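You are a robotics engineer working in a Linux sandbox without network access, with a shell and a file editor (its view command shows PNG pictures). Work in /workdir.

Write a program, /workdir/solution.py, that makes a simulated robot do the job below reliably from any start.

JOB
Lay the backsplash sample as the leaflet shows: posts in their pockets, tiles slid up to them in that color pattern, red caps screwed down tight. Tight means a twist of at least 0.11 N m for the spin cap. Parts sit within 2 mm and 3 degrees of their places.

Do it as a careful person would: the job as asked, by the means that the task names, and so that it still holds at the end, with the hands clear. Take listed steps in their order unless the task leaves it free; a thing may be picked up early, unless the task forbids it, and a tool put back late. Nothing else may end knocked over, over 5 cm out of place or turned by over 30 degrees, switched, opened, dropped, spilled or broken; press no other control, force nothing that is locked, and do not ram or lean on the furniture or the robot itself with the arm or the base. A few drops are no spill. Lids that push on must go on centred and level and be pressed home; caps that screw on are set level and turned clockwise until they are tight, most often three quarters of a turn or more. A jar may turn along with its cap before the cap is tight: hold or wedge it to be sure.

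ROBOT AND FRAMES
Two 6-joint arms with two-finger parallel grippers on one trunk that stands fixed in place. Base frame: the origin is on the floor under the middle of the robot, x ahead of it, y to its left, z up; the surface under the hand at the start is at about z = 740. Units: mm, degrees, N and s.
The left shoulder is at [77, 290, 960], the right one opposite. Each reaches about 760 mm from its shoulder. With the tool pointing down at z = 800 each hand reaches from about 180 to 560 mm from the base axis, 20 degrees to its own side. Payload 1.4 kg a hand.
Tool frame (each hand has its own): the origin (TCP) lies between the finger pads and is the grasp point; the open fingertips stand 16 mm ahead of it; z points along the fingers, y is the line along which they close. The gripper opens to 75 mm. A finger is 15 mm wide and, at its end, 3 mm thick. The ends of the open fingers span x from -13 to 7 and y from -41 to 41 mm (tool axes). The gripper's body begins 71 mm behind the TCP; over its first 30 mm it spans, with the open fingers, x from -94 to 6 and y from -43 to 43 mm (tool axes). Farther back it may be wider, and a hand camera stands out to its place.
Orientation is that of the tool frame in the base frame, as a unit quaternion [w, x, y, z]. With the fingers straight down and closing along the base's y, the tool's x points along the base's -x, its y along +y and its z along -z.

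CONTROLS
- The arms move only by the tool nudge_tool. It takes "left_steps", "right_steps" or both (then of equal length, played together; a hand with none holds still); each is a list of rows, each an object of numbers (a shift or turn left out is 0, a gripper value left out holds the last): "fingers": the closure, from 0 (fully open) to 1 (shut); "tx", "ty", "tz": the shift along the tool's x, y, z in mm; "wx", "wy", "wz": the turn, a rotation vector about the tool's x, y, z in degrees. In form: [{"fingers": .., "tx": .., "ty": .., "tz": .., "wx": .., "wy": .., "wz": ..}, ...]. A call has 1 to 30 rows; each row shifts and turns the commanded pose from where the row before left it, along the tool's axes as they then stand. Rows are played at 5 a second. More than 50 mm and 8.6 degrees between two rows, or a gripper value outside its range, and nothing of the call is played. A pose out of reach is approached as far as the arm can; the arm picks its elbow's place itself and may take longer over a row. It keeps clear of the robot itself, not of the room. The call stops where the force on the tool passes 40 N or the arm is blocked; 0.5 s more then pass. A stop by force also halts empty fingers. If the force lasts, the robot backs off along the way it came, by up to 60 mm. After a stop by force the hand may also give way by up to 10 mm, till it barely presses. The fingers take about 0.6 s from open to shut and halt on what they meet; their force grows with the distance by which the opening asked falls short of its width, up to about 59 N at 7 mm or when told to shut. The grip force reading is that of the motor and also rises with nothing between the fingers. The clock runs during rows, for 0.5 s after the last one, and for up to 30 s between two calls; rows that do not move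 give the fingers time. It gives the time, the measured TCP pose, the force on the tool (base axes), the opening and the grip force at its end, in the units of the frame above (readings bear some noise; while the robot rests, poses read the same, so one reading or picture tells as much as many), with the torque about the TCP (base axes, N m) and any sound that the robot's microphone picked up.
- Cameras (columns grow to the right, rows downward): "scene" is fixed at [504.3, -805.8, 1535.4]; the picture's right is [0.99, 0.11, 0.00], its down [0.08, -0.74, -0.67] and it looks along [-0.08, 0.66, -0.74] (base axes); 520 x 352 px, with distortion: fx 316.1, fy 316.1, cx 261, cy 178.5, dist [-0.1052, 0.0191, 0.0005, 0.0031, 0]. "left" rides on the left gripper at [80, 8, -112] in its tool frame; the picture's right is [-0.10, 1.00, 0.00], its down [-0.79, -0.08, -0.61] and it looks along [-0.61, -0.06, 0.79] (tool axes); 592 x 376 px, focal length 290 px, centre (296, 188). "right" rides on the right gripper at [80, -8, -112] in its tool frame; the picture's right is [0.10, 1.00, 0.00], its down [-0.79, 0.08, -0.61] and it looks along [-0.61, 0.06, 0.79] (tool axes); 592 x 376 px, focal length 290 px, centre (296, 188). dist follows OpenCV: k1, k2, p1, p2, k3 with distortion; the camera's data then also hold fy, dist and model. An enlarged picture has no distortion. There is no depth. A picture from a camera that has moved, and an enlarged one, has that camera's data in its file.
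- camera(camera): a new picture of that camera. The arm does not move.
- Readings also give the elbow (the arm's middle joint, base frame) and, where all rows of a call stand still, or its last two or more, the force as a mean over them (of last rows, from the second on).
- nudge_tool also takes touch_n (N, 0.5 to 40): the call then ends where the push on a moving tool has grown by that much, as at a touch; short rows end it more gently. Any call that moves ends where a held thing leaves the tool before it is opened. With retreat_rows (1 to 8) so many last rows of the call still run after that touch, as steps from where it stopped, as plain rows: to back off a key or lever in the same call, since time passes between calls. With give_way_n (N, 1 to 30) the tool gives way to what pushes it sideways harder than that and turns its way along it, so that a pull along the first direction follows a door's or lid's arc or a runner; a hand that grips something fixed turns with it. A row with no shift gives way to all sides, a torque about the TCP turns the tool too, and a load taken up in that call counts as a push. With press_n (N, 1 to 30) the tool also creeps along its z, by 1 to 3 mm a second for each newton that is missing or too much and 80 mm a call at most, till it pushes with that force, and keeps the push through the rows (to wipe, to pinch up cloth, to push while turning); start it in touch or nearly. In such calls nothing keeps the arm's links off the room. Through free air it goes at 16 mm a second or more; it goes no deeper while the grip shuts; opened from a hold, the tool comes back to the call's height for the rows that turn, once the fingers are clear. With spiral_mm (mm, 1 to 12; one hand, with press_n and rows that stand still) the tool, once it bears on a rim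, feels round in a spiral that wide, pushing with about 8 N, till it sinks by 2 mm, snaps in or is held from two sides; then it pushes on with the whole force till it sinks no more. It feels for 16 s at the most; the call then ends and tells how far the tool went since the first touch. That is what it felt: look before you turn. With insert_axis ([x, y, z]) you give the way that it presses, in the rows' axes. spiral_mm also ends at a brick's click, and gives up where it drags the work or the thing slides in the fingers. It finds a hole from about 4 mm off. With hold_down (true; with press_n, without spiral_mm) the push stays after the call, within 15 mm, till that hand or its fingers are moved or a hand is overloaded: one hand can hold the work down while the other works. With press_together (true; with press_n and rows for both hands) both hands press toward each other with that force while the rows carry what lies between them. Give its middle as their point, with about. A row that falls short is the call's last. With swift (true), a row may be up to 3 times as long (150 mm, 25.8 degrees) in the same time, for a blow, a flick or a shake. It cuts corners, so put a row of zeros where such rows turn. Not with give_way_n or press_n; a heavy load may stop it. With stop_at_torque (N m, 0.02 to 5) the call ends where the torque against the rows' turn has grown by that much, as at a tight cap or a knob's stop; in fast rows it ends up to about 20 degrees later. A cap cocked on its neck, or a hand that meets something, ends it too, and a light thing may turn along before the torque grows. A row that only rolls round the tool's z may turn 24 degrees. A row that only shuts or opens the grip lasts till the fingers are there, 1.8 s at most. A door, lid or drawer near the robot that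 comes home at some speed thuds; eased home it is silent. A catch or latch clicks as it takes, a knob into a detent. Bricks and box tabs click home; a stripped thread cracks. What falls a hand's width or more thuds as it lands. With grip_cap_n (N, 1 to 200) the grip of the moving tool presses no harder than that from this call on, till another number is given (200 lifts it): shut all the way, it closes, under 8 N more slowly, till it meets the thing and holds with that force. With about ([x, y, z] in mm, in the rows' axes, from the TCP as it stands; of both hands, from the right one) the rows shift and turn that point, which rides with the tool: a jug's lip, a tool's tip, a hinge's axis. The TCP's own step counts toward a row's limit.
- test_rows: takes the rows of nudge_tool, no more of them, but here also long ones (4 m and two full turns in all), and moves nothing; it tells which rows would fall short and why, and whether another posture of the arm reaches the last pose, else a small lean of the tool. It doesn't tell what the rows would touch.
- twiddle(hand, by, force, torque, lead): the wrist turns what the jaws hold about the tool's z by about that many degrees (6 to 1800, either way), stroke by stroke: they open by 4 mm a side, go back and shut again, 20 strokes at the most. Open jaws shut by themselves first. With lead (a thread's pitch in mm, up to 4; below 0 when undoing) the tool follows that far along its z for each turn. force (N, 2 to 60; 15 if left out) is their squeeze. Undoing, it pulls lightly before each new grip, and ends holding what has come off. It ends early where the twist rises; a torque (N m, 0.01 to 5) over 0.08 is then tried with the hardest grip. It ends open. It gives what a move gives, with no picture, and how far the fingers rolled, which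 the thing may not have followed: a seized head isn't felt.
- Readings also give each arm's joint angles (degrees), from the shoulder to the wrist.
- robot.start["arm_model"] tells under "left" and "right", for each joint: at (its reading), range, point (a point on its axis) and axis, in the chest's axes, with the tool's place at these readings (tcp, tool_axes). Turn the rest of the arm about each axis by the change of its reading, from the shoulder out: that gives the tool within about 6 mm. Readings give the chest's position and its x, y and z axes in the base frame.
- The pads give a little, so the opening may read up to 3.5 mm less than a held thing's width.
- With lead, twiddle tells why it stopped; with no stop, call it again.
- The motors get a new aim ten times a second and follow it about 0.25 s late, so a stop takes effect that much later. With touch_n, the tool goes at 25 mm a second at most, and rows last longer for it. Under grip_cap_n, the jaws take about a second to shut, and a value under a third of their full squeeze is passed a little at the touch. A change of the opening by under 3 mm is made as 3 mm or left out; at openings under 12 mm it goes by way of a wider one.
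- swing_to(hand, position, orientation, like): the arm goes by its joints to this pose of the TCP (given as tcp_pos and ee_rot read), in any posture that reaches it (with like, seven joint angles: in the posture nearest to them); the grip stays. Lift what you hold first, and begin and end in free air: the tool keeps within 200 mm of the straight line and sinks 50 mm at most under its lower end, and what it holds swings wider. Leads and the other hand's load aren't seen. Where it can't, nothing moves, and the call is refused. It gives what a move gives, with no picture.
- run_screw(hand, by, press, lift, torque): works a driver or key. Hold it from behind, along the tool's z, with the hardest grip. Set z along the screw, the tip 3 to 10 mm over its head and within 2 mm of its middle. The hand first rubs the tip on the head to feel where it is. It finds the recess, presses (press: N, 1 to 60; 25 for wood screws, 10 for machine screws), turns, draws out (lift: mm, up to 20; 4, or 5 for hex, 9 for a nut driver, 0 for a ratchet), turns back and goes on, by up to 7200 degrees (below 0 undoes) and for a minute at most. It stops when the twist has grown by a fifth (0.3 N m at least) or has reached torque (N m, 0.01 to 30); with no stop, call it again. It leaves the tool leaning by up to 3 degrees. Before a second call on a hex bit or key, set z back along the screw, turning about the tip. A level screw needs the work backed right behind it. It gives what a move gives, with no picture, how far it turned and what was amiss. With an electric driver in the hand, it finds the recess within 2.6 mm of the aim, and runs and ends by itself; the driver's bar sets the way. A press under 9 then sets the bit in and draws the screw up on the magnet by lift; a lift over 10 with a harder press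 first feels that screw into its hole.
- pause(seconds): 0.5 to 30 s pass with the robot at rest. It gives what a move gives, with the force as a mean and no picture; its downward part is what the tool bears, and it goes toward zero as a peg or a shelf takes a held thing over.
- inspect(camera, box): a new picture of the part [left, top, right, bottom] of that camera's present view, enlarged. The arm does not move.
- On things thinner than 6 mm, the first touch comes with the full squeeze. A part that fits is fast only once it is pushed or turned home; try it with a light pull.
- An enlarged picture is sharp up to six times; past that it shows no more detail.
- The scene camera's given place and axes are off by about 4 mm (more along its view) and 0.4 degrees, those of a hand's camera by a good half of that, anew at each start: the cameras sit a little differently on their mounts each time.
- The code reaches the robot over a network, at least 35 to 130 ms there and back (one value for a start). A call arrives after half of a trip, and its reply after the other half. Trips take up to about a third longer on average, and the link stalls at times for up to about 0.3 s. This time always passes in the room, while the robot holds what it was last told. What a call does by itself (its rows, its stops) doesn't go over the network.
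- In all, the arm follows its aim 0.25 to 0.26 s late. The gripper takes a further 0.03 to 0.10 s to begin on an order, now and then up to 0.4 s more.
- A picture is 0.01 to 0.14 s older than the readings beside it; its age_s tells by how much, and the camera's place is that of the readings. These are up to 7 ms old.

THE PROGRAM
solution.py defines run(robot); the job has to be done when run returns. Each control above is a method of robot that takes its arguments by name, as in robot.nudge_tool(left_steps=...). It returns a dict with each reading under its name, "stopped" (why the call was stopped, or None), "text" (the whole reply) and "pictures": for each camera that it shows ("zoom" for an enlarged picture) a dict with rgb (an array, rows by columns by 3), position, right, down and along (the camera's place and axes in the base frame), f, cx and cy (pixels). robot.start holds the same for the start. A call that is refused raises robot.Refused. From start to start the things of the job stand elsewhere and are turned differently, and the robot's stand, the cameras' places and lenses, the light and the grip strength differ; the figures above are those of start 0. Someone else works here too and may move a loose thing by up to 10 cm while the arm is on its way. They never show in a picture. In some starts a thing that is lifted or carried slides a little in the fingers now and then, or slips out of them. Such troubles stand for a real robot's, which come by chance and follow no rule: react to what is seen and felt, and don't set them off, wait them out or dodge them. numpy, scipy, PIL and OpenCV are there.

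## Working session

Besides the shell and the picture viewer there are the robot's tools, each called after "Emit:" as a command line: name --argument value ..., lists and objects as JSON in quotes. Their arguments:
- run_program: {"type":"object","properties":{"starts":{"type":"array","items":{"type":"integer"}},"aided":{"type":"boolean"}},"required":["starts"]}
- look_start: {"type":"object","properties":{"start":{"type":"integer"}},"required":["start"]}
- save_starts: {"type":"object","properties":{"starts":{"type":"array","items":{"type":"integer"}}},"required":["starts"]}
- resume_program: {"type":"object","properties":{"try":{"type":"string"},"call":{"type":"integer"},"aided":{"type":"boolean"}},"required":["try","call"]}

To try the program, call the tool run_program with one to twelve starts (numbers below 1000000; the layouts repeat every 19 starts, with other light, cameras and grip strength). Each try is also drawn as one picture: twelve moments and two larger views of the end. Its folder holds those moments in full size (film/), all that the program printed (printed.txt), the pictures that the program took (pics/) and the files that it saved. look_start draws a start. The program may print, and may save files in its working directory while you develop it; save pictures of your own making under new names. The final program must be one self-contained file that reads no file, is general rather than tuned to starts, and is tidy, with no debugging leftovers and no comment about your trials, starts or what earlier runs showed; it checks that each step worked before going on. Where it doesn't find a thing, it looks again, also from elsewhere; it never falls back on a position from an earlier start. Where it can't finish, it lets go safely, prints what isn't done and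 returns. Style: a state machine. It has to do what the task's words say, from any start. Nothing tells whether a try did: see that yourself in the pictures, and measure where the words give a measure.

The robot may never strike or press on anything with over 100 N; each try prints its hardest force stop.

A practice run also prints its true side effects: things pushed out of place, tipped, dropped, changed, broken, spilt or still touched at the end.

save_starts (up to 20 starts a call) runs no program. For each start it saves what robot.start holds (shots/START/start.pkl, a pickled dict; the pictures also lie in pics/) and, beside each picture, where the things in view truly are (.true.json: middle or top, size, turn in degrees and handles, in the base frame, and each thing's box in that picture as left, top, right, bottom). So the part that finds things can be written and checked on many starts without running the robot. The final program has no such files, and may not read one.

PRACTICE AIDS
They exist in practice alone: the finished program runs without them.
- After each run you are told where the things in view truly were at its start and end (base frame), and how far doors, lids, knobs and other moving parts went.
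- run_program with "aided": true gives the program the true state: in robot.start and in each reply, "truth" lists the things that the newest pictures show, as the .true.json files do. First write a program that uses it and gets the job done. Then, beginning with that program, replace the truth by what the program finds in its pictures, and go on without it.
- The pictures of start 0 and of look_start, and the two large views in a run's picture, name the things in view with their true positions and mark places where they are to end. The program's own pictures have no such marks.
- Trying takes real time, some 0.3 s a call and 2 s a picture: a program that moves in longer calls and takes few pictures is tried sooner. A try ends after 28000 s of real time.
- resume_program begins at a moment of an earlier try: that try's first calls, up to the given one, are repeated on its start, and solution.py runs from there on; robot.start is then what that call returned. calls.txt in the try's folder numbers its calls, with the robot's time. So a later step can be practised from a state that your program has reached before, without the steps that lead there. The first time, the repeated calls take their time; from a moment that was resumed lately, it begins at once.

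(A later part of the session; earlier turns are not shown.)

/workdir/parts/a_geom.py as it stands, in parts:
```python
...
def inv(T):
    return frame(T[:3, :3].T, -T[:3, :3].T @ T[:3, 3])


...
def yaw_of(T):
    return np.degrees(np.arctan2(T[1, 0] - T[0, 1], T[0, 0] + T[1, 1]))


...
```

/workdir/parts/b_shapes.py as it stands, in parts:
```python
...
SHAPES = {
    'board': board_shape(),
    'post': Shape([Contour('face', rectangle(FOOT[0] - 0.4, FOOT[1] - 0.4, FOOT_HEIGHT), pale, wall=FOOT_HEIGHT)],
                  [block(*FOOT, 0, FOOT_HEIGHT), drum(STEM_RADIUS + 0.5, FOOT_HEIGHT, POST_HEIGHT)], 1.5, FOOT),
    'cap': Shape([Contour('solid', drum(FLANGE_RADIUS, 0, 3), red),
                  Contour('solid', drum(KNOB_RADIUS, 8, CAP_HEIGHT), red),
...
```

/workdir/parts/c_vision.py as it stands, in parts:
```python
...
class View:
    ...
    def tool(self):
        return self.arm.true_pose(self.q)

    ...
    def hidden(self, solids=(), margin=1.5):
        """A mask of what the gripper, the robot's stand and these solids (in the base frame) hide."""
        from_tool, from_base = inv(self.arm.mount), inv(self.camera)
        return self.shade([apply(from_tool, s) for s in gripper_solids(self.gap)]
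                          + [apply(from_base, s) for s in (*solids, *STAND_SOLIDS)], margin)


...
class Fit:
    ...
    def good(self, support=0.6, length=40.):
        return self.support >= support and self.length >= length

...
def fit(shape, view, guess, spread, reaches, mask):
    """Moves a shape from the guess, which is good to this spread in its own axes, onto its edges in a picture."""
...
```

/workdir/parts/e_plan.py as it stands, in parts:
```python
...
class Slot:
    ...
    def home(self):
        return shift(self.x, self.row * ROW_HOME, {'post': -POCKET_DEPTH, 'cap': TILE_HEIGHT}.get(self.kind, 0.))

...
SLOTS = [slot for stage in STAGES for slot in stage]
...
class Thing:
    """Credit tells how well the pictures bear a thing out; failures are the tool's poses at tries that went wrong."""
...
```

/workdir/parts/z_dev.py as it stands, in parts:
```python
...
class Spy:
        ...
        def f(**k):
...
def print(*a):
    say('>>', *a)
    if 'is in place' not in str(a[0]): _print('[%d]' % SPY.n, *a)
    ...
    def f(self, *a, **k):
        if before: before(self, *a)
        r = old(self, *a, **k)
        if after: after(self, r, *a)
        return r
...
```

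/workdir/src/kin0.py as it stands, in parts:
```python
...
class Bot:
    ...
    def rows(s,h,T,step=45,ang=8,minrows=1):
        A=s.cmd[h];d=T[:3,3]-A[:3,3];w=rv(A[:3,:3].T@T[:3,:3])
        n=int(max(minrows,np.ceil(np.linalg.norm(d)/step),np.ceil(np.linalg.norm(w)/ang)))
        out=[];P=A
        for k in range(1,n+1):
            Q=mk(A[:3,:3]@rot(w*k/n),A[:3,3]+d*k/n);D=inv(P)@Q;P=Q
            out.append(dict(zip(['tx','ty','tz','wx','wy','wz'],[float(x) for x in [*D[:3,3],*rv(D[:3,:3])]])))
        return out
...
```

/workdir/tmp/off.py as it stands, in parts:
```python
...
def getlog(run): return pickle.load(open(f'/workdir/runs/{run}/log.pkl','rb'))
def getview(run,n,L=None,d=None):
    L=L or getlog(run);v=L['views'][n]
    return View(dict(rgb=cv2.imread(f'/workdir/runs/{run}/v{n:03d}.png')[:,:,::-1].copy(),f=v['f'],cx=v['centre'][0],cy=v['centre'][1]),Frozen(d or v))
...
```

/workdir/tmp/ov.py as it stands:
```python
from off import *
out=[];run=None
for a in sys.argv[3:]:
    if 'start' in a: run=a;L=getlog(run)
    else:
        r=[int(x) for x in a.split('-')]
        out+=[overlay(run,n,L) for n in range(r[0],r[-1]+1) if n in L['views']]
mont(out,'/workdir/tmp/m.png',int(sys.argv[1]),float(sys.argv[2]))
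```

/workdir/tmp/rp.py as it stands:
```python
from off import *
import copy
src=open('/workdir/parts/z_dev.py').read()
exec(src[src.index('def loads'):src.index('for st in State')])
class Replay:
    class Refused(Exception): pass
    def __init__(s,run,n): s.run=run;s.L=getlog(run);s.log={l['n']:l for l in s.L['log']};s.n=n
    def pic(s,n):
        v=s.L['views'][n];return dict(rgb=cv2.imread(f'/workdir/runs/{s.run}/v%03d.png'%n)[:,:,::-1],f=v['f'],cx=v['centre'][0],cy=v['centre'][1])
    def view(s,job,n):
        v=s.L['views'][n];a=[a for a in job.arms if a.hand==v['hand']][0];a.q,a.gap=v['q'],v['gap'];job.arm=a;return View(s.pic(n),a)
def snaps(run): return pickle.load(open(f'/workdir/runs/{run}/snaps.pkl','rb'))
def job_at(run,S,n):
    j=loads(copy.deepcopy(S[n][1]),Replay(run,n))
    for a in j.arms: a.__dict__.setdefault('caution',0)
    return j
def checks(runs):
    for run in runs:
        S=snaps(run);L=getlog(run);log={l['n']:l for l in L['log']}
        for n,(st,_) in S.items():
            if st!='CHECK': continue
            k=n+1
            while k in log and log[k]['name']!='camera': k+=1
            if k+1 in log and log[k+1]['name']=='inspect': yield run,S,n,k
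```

```bash
cd /workdir/tmp && cat > t50.py <<'E'
from rp import *
TILES=[s for s in SLOTS if s.row]
def audit(run,quiet=False):
    L=getlog(run);S=snaps(run);keys=sorted(S);log={l['n']:l for l in L['log']};rows=[]
    for n in sorted(L['views']):
        if not n or log[n]['name']!='camera': continue
        Fb=[f for f in L['fits'] if f['kind']=='board' and f['views'][0]['n']==n]
        if not Fb or Fb[-1]['res']['support']<.8: continue
        k=max(x for x in keys if x<n);st=S[k][0]
        if st in('SURVEY',): continue
        j=job_at(run,S,k)
        if not any(s.row for s in j.done): continue
        B=Fb[-1]['res']['pose'];v=getview(run,n,L,Fb[-1]['views'][0])
        cov=[Thing(s.kind,B@p) for s,p in j.placed.items() if not s.row]
        if j.held: cov.append(Thing(j.held.kind,v.tool@inv(j.grip)))
        mask=v.hidden([x for c in cov for x in c.solids]);out=[]
        for s in TILES:
            e=np.nan;yw=np.nan
            if s in j.done:
                r=fit(SHAPES[s.kind],v,B@s.home,(1.5,2.5,.3,.3,.3,1.5),(3,2,1.5,1),mask)
                if r.good(.8,.9*sum(SHAPES[s.kind].size)):
                    P=inv(B)@r.pose;e=(P[1,3]-s.home[1,3])*s.row;yw=yaw_of(P)
            out.append((e,yw))
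        nc=sum(s.kind=='cap' for s in j.done);rows.append((n,st,len(j.done),out))
        if not quiet: print(n,st,len(j.done),'  '.join('   .     .' if np.isnan(e) else '%4.1f %5.1f'%(e,y) for e,y in out))
    return rows
if __name__=='__main__':
  for run in sys.argv[1:]: print(run,[str(s)[:14] for s in TILES]);audit(run)
E
python3 t50.py 026_start105 026_start94 026_start93
```

```text
026_start105 ['rear left gree', 'rear right whi', 'front left whi', 'front middle g', 'front right bl']
234 PUT 3    .     .     .     .     .     .     .     .     .     .
242 PUT 3    .     .     .     .     .     .     .     .     .     .
248 PUT 3    .     .     .     .     .     .     .     .     .     .
252 PUT 3    .     .     .     .     .     .     .     .     .     .
259 CHECK 3 -0.0   0.1     .     .     .     .     .     .     .     .
263 SLIDE 3    .     .     .     .     .     .     .     .     .     .
273 CHECK 3 -0.5  -0.0     .     .     .     .     .     .     .     .
290 PUT 4    .     .  -0.9  -0.1     .     .     .     .     .     .
295 PUT 4    .     .     .     .     .     .     .     .     .     .
300 PUT 4    .     .     .     .     .     .     .     .     .     .
307 CHECK 4    .     .   0.1   0.0     .     .     .     .     .     .
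320 CHECK 4    .     .  -0.3   0.1     .     .     .     .     .     .
334 PUT 5 -0.5  -0.3     .     .     .     .     .     .     .     .
339 PUT 5 -0.6  -0.1     .     .     .     .     .     .     .     .
346 CHECK 5 -0.3   0.0     .     .     .     .     .     .     .     .
350 SLIDE 5 -1.3   0.1     .     .     .     .     .     .     .     .
359 CHECK 5 -0.7  -0.1     .     .     .     .     .     .     .     .
386 PUT 6    .     .     .     .     .     .     .     .     .     .
398 PUT 6    .     .     .     .     .     .     .     .     .     .
405 PUT 6    .     .     .     .     .     .     .     .     .     .
411 PUT 6    .     .     .     .     .     .     .     .     .     .
418 CHECK 6    .     .  -0.2  -0.2  -0.7   0.1     .     .  -0.3  -0.3
422 SLIDE 6    .     .     .     .     .     .     .     .     .     .
430 CHECK 6    .     .  -0.5  -0.0     .     .     .     .     .     .
445 PUT 7    .     .     .     .  -0.3   0.2     .     .     .     .
450 PUT 7 -0.8  -0.1     .     .  -0.2   0.1     .     .     .     .
453 PUT 7 -0.8  -0.0     .     .  -0.2   0.2     .     .     .     .
460 CHECK 7    .     .     .     .     .     .  -0.4   0.1     .     .
464 SCREW 7 -0.9   0.1  -0.7   0.0     .     .   0.0   0.2     .     .
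540 SCREW 7  0.3  -0.2  -0.4   0.0     .     .     .     .     .     .
559 PUT 8    .     .  -0.4  -0.1     .     .     .     .     .     .
565 PUT 8    .     .  -0.4   0.1     .     .     .     .     .     .
568 PUT 8    .     .  -0.4   0.0     .     .     .     .     .     .
589 PUT 8    .     .     .     .     .     .  -0.1   0.6  -0.4  -0.1
595 PUT 8    .     .  -0.2  -0.0     .     .  -0.3   0.7     .     .
599 PUT 8    .     .  -0.1   0.1     .     .  -0.4   0.7     .     .
606 CHECK 8    .     .  -0.1   0.1     .     .   0.1   0.4     .     .
610 SCREW 8    .     .     .     .     .     .     .     .     .     .
620 PLAN 8    .     .   0.7  -0.1     .     .  -0.1   0.0     .     .
624 SCREW 8    .     .     .     .     .     .     .     .     .     .
635 PLAN 8    .     .   2.5  -0.8     .     .   0.0   0.2   0.2   0.5
639 SCREW 8    .     .     .     .     .     .     .     .     .     .
733 SCREW 8    .     .   2.6  -0.8     .     .  -0.2   0.4     .     .
026_start94 ['rear left gree', 'rear right whi', 'front left whi', 'front middle g', 'front right bl']
216 PUT 3    .     .     .     .     .     .     .     .     .     .
221 PUT 3    .     .     .     .     .     .     .     .     .     .
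229 PUT 3    .     .     .     .     .     .     .     .     .     .
236 CHECK 3  0.3   0.0     .     .     .     .     .     .     .     .
240 SLIDE 3    .     .     .     .     .     .     .     .     .     .
248 CHECK 3    .     .     .     .     .     .     .     .     .     .
265 PUT 4    .     .  -0.6   0.3     .     .     .     .     .     .
269 PUT 4    .     .  -0.6   0.4     .     .     .     .     .     .
274 PUT 4    .     .  -0.7   0.4     .     .     .     .     .     .
281 CHECK 4    .     .   0.0   0.1     .     .     .     .     .     .
285 SLIDE 4    .     .     .     .     .     .     .     .     .     .
294 CHECK 4    .     .  -0.7   0.3     .     .     .     .     .     .
309 PUT 5 -0.5  -0.1     .     .     .     .     .     .     .     .
315 PUT 5    .     .     .     .     .     .     .     .     .     .
320 PUT 5    .     .     .     .     .     .     .     .     .     .
327 CHECK 5    .     .     .     .     .     .     .     .     .     .
331 SLIDE 5 -1.4   0.2     .     .     .     .     .     .     .     .
340 CHECK 5 -0.7   0.2     .     .     .     .     .     .     .     .
371 PUT 6    .     .     .     .     .     .     .     .     .     .
376 PUT 6    .     .     .     .     .     .     .     .     .     .
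382 PUT 6    .     .     .     .     .     .     .     .     .     .
389 CHECK 6    .     .     .     .     .     .     .     .  -0.4  -0.3
393 SLIDE 6    .     .  -1.2   0.1     .     .     .     .     .     .
402 CHECK 6 -0.9   0.3     .     .     .     .     .     .     .     .
419 PUT 7 -0.2  -0.0  -0.1  -0.1  -0.7   0.2     .     .  -0.7   0.0
423 PUT 7 -0.2   0.0   0.1  -0.0     .     .     .     .  -1.0   0.1
428 PUT 7 -0.1   0.0   0.0  -0.0     .     .     .     .  -0.9   0.1
435 CHECK 7    .     .   0.5   0.0  -0.5   0.2  -0.6   0.1  -0.4   0.7
441 SCREW 7    .     .  -0.5   0.0     .     .     .     .   0.1   0.6
517 SCREW 7    .     .   0.0  -0.1     .     .     .     .   0.1   0.5
534 PUT 8    .     .     .     .  -0.3  -0.0     .     .     .     .
538 PUT 8 -0.8  -0.0     .     .  -0.3  -0.0     .     .     .     .
545 CHECK 8 -0.6   0.1     .     .     .     .     .     .     .     .
549 SCREW 8 -0.5   0.2     .     .  -0.2  -0.1   0.0   0.1     .     .
625 SCREW 8  1.1  -0.9     .     .     .     .     .     .     .     .
026_start93 ['rear left gree', 'rear right whi', 'front left whi', 'front middle g', 'front right bl']
204 PUT 3 -0.5   0.1     .     .     .     .     .     .     .     .
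211 PUT 3 -0.4   0.2     .     .     .     .     .     .     .     .
215 PUT 3 -0.5   0.2     .     .     .     .     .     .     .     .
233 PUT 3  0.1   0.3     .     .     .     .     .     .     .     .
240 PUT 3    .     .     .     .     .     .     .     .     .     .
247 CHECK 3 -0.6   0.1     .     .     .     .     .     .     .     .
261 CHECK 3 -1.0  -0.1     .     .     .     .     .     .     .     .
277 PUT 4    .     .  -0.3   0.1     .     .     .     .     .     .
282 PUT 4    .     .  -0.3   0.2     .     .     .     .     .     .
289 CHECK 4 -0.8   0.0  -0.5   0.1     .     .     .     .     .     .
293 SLIDE 4    .     .  -0.7   0.0     .     .     .     .     .     .
302 CHECK 4    .     .  -0.4   0.0     .     .     .     .     .     .
318 PUT 5 -0.1   0.1     .     .     .     .     .     .     .     .
324 PUT 5 -0.1   0.2     .     .     .     .     .     .     .     .
330 PUT 5 -0.1   0.2     .     .     .     .     .     .     .     .
334 PUT 5 -0.4   0.2     .     .     .     .     .     .     .     .
353 PUT 5 -0.9  -0.2     .     .     .     .     .     .     .     .
357 PUT 5 -0.9  -0.3     .     .     .     .     .     .     .     .
362 PUT 5 -1.2  -0.2     .     .     .     .     .     .     .     .
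369 CHECK 5 -1.1   0.3  -0.9   0.0     .     .     .     .     .     .
373 SLIDE 5 -0.9   0.0     .     .     .     .     .     .     .     .
381 CHECK 5 -0.7  -0.2  -1.0  -0.1     .     .     .     .     .     .
411 PUT 6    .     .     .     .     .     .     .     .     .     .
418 PUT 6    .     .     .     .     .     .     .     .     .     .
425 CHECK 6 -1.0  -0.9  -0.8  -0.0  -0.3  -0.2     .     .  -0.3  -0.0
429 SLIDE 6 -0.2  -0.1     .     .     .     .     .     .     .     .
438 CHECK 6    .     .     .     .  -0.2  -0.6     .     .     .     .
457 PUT 7  0.0   0.2  -0.9   0.0     .     .     .     .     .     .
463 PUT 7  0.3   0.2  -0.8   0.0  -0.2  -0.5   0.4   0.1     .     .
471 CHECK 7    .     .  -0.7  -0.0  -0.0  -0.7   0.2   0.4  -0.4   0.0
475 SCREW 7  1.0  -0.2  -0.6  -0.1  -0.8  -0.6     .     .     .     .
632 SCREW 7  0.1  -0.7  -0.7  -0.1   0.1  -0.6     .     .     .     .
650 PUT 8  0.6  -0.5  -0.2  -0.0     .     .     .     .  -0.8  -0.0
655 PUT 8  0.5  -0.5  -0.3  -0.0     .     .     .     .  -0.8  -0.1
662 CHECK 8  0.3  -0.5   0.3   0.2     .     .     .     .  -0.6   0.5
666 SCREW 8  0.3  -0.5   0.2   0.2     .     .     .     .  -0.5   0.3
736 SCREW 8    .     .     .     .     .     .     .     .     .     .
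```

```bash
cd /workdir && awk -F'[][ ]' '$2>=545 && $2<=740' runs/026_start105/log.txt | cut -c1-200; cd tmp; cat f6.py; python3 f6.py 026_start105 606 650 | cut -c1-200; python3 ov.py 3 0.7 026_start105 606-641
```

```text
[546 765s] GRASP left
[548 767s]  track cap [-1.9  0.5  1.6  0.3 -1.5 -0.7] s0.91 l144 s0.92 l146
[555 776s] PUT left
[558 780s]  track cap [ 0.1 -0.2  0.9  0.2 -1.7  0.4] s0.91 l108 s0.89 l105
[559 780s]  board [-0.   0.6 -1.7 -0.2 -0.1 -0. ] s0.95 l168
[564 784s]  track cap [-0.4  0.   0.4  0.   0.3  0.5] s0.80 l96 s0.81 l98
[565 784s]  board [ 0.7 -0.9 -0.7 -0.3 -0.2  0.1] s0.95 l144
[567 785s]  track cap [ 0.1 -0.  -0.2 -0.   0.   0.8] s0.89 l108 s0.89 l108
[568 785s]  board [ 1.8 -0.8 -0.5 -0.2 -0.   0.1] s0.93 l148
[572 790s] route right cap from [453.6   8.  754. ] cost 2.08 right grip [-1.4  0.  26.4] pitch -25 
[572 790s] APPROACH left
[577 801s] GRASP right
[579 803s]  track cap [-1.5  0.4  0.9  0.4 -2.2  2. ] s0.92 l168 s0.91 l166
[585 810s] PUT right
[588 815s]  track cap [ 1.1 -0.4  0.3  0.8 -1.3 -1.3] s0.95 l130 s0.96 l134
[589 815s]  board [-0.5 -0.4  0.1  0.  -0.1 -0.1] s1.00 l212
[594 820s]  track cap [-0.1  0.   0.   0.2 -0.  -0.3] s0.95 l132 s0.96 l134
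[595 820s]  board [ 0.5 -0.2  1.1 -0.1 -0.1  0. ] s1.00 l212
[598 822s]  track cap [ 0. -0. -0. -0.  0. -0.] s0.95 l132 s0.95 l132
[599 822s]  board [ 0.7 -0.   0.7 -0.  -0.1  0. ] s1.00 l208
[603 828s] CHECK right
[606 831s]  board [-0.1 -0.2  0.1 -0.  -0.5 -0. ] s1.00 l252
[607 831s]  track cap [-0.6 -0.2  1.  -1.5 -1.5  0.5] s0.86 l156 s0.86 l156
[607 831s]  MEASURE right cap [-0.6 -0.2 10.  -1.5 -1.5  0.5]
[607 831s] SCREW right
[607 831s]  strokes right tilt 25.00 90 -30
[610 836s]  board [-0.4 -0.6 -0.1  0.2 -0.2 -0. ] s1.00 l220
[611 836s]  track cap [-0.  -0.4 -0.6  1.5 -0.2 -1.1] s0.85 l158 s0.85 l158
[613 839s] !! nudge_tool {'stopped in row 1 (right hand)': 'the held thing left the tool; the commanded pose is now the measured one'} stopped in row 1 (right hand): the held thing left the tool; the 
[613 839s] >> Setback in SCREW: the right arm was stopped: stopped in row 1 (right hand): the held thing left the tool; the commanded pose is now the measured one.
[613 839s] RECOVER right
[617 844s] CHECK right
[620 848s]  board [ 0.7  0.5  0.7  0.2 -0.4  0.2] s1.00 l256
[621 848s]  track cap [ 0.8 -0.3 -0.3 -0.3 -0.1 -1. ] s0.88 l159 s0.88 l159
[621 848s]  MEASURE right cap [ 0.2 -0.4  9.7 -1.8 -1.5 -0.5]
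[621 848s] SCREW right
[621 848s]  strokes right tilt 25.00 90 -30
[624 852s]  board [-0.5 -0.6 -0.2  0.3 -0.3 -0. ] s1.00 l224
[625 852s]  track cap [-0.8 -0.6 -0.3  1.9 -0.  -0.8] s0.86 l158 s0.86 l156
[628 857s] >> Setback in SCREW: the fingers closed to 35.7 mm on the cap.
[628 857s] RECOVER right
[632 862s] CHECK right
[635 866s]  board [ 0.2  0.2  0.2  0.1 -0.4  0.1] s0.97 l264
[636 866s]  track cap [-0.5  1.4  0.1  0.1  0.  -1.4] s0.89 l162 s0.88 l159
[636 866s]  MEASURE right cap [-0.3  1.   9.8 -1.7 -1.5 -1.9]
[636 866s] SCREW right
[636 866s]  strokes right tilt 25.00 90 -30
[639 870s]  board [-0.4 -0.6  0.1  0.1 -0.2 -0. ] s1.00 l224
[640 870s]  track cap [-0.5 -0.5 -0.5  1.7 -0.2 -0.2] s0.85 l158 s0.85 l158
[733 1033s]  board [ 0.3  0.4  0.4  0.  -0.3  0.2] s0.96 l268
[734 1033s]  track cap [ 1.1 -0.8  0.5 -1.5 -0.9  0.1] s0.83 l152 s0.83 l152 s0.84 l153 s0.84 l153 s0.85 l156 s0.86 l156
[734 1033s]  MEASURE right cap [ 1.1 -0.8  0.5 -1.5 -0.9  0.1]
[734 1033s] >> The right cap is in place.
[734 1033s] FINISH right
[736 1039s] >> The sample is laid and both caps are tight.
[737 1039s] TRUTH front middle g 0.5 -0.6 z4.0 y0.0; rear right whi 0.1 2.3 z4.0 y-1.0; rear left gree -0.2 -0.1 z4.0 y0.0; front left whi 0.1 -0.6 z4.0 y0.0; front right bl -0.1 -0.6 z4.0 y1.0; right
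from off import *
np.set_printoptions(precision=1,suppress=True,linewidth=220)
run=sys.argv[1];L=getlog(run);a,b=map(int,sys.argv[2:4])
for m in L['moves']:
    if a<=m['n']<=b:
        r=[l for l in L['log'] if l['n']==m['n']][0];h=m['hand']
        T=forward(h,m['q']);print(m['n'],int(m['learn']),'rows',len(r['args'][h+'_steps']),'tcp',T[:3,3],'q',m['q'][1:4],'dq',(m['q']-m['q0'])[:4],'cmd-q',(m['cmd']-m['q'])[:4],'miss',m['miss'][:3],'F',r['r'][h+'_wrist_force'])
612 1 rows 4 tcp [542.  -40.2 800.9] q [66.4 42.7 57.6] dq [-0.2  1.2  2.8 -4. ] cmd-q [-0.3  0.8  0.5 -0.5] miss [ 1.2 -0.1  0. ] F [0.7, 0.0, 1.3]
617 1 rows 4 tcp [542.3 -40.4 836.4] q [65.4 36.6 64.5] dq [ 0.  -1.  -6.1  7.1] cmd-q [-0.   1.2 -1.9  1.3] miss [ 0.8 -0.1  3.1] F [-4.1, -2.5, -0.1]
626 1 rows 4 tcp [543.3 -41.  803. ] q [66.5 42.  58.1] dq [-0.4  0.8  4.  -4.8] cmd-q [-0.2  0.9  0.9 -0.9] miss [ 0.3  0.7 -2. ] F [0.7, 2.1, 1.5]
627 1 rows 2 tcp [542.9 -39.9 800.2] q [66.5 42.7 57.4] dq [ 0.1 -0.   0.7 -0.8] cmd-q [-0.1  0.1  0.3 -0.3] miss [ 0.7 -0.4  0.8] F [5.1, 2.2, 0.9]
632 1 rows 7 tcp [539.6 -42.3 834.1] q [65.4 37.  64.9] dq [-0.  -1.1 -7.2  8.5] cmd-q [ 0.   0.9 -1.6  1.1] miss [0.4 0.6 5.3] F [-4.8, -2.1, -1.4]
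641 1 rows 3 tcp [541.9 -40.1 801.8] q [66.3 42.7 57.7] dq [-0.3  0.9  2.4 -3.9] cmd-q [-0.2  0.5  1.4 -1. ] miss [ 0.2 -0.2 -0.7] F [0.6, -0.2, 1.3]
643 1 rows 9 tcp [541.2 -35.1 802.9] q [54.8 66.5 31. ] dq [  3.2 -11.1  22.8 -25.6] cmd-q [ 0.1 -0.2  0.2 -0.4] miss [ 1.1 -1.7 -4.2] F [0.7, 0.5, 1.6]
644 1 rows 10 tcp [543.6 -32.4 802.4] q [64.6 46.3 54. ] dq [  3.2   9.8 -20.1  23. ] cmd-q [-0.   0.9  0.4 -0.7] miss [ 1.1 -2.8 -3.8] F [4.4, 3.4, 2.2]
647 1 rows 17 tcp [541.1 -41.6 797.6] q [65.4 45.4 55.6] dq [-6.3  1.  -1.4  1.9] cmd-q [-0.1  1.3 -2.   1.3] miss [0.9 1.2 2.4] F [-6.7, -2.5, 0.1]
648 1 rows 2 tcp [541.2 -38.8 797.9] q [66.4 43.4 56.8] dq [ 0.3  0.9 -1.9  1.2] cmd-q [ 0.   0.4 -0.1  0.1] miss [ 0.9 -1.5  2.2] F [-5.6, -2.8, 0.2]
649 1 rows 2 tcp [542.8 -41.  798.1] q [66.3 43.4 56.8] dq [-0.3 -0.  -0.  -0.1] cmd-q [-0.2 -1.4  1.  -0.4] miss [-0.7  0.7  2. ] F [4.2, 1.8, 0.0]
650 1 rows 2 tcp [539.  -40.5 799. ] q [65.3 45.1 56.2] dq [ 0.2 -1.   1.7 -0.5] cmd-q [ 0.1 -0.5 -0.6  0.4] miss [3.  0.1 1. ] F [5.1, 2.2, -1.0]
```

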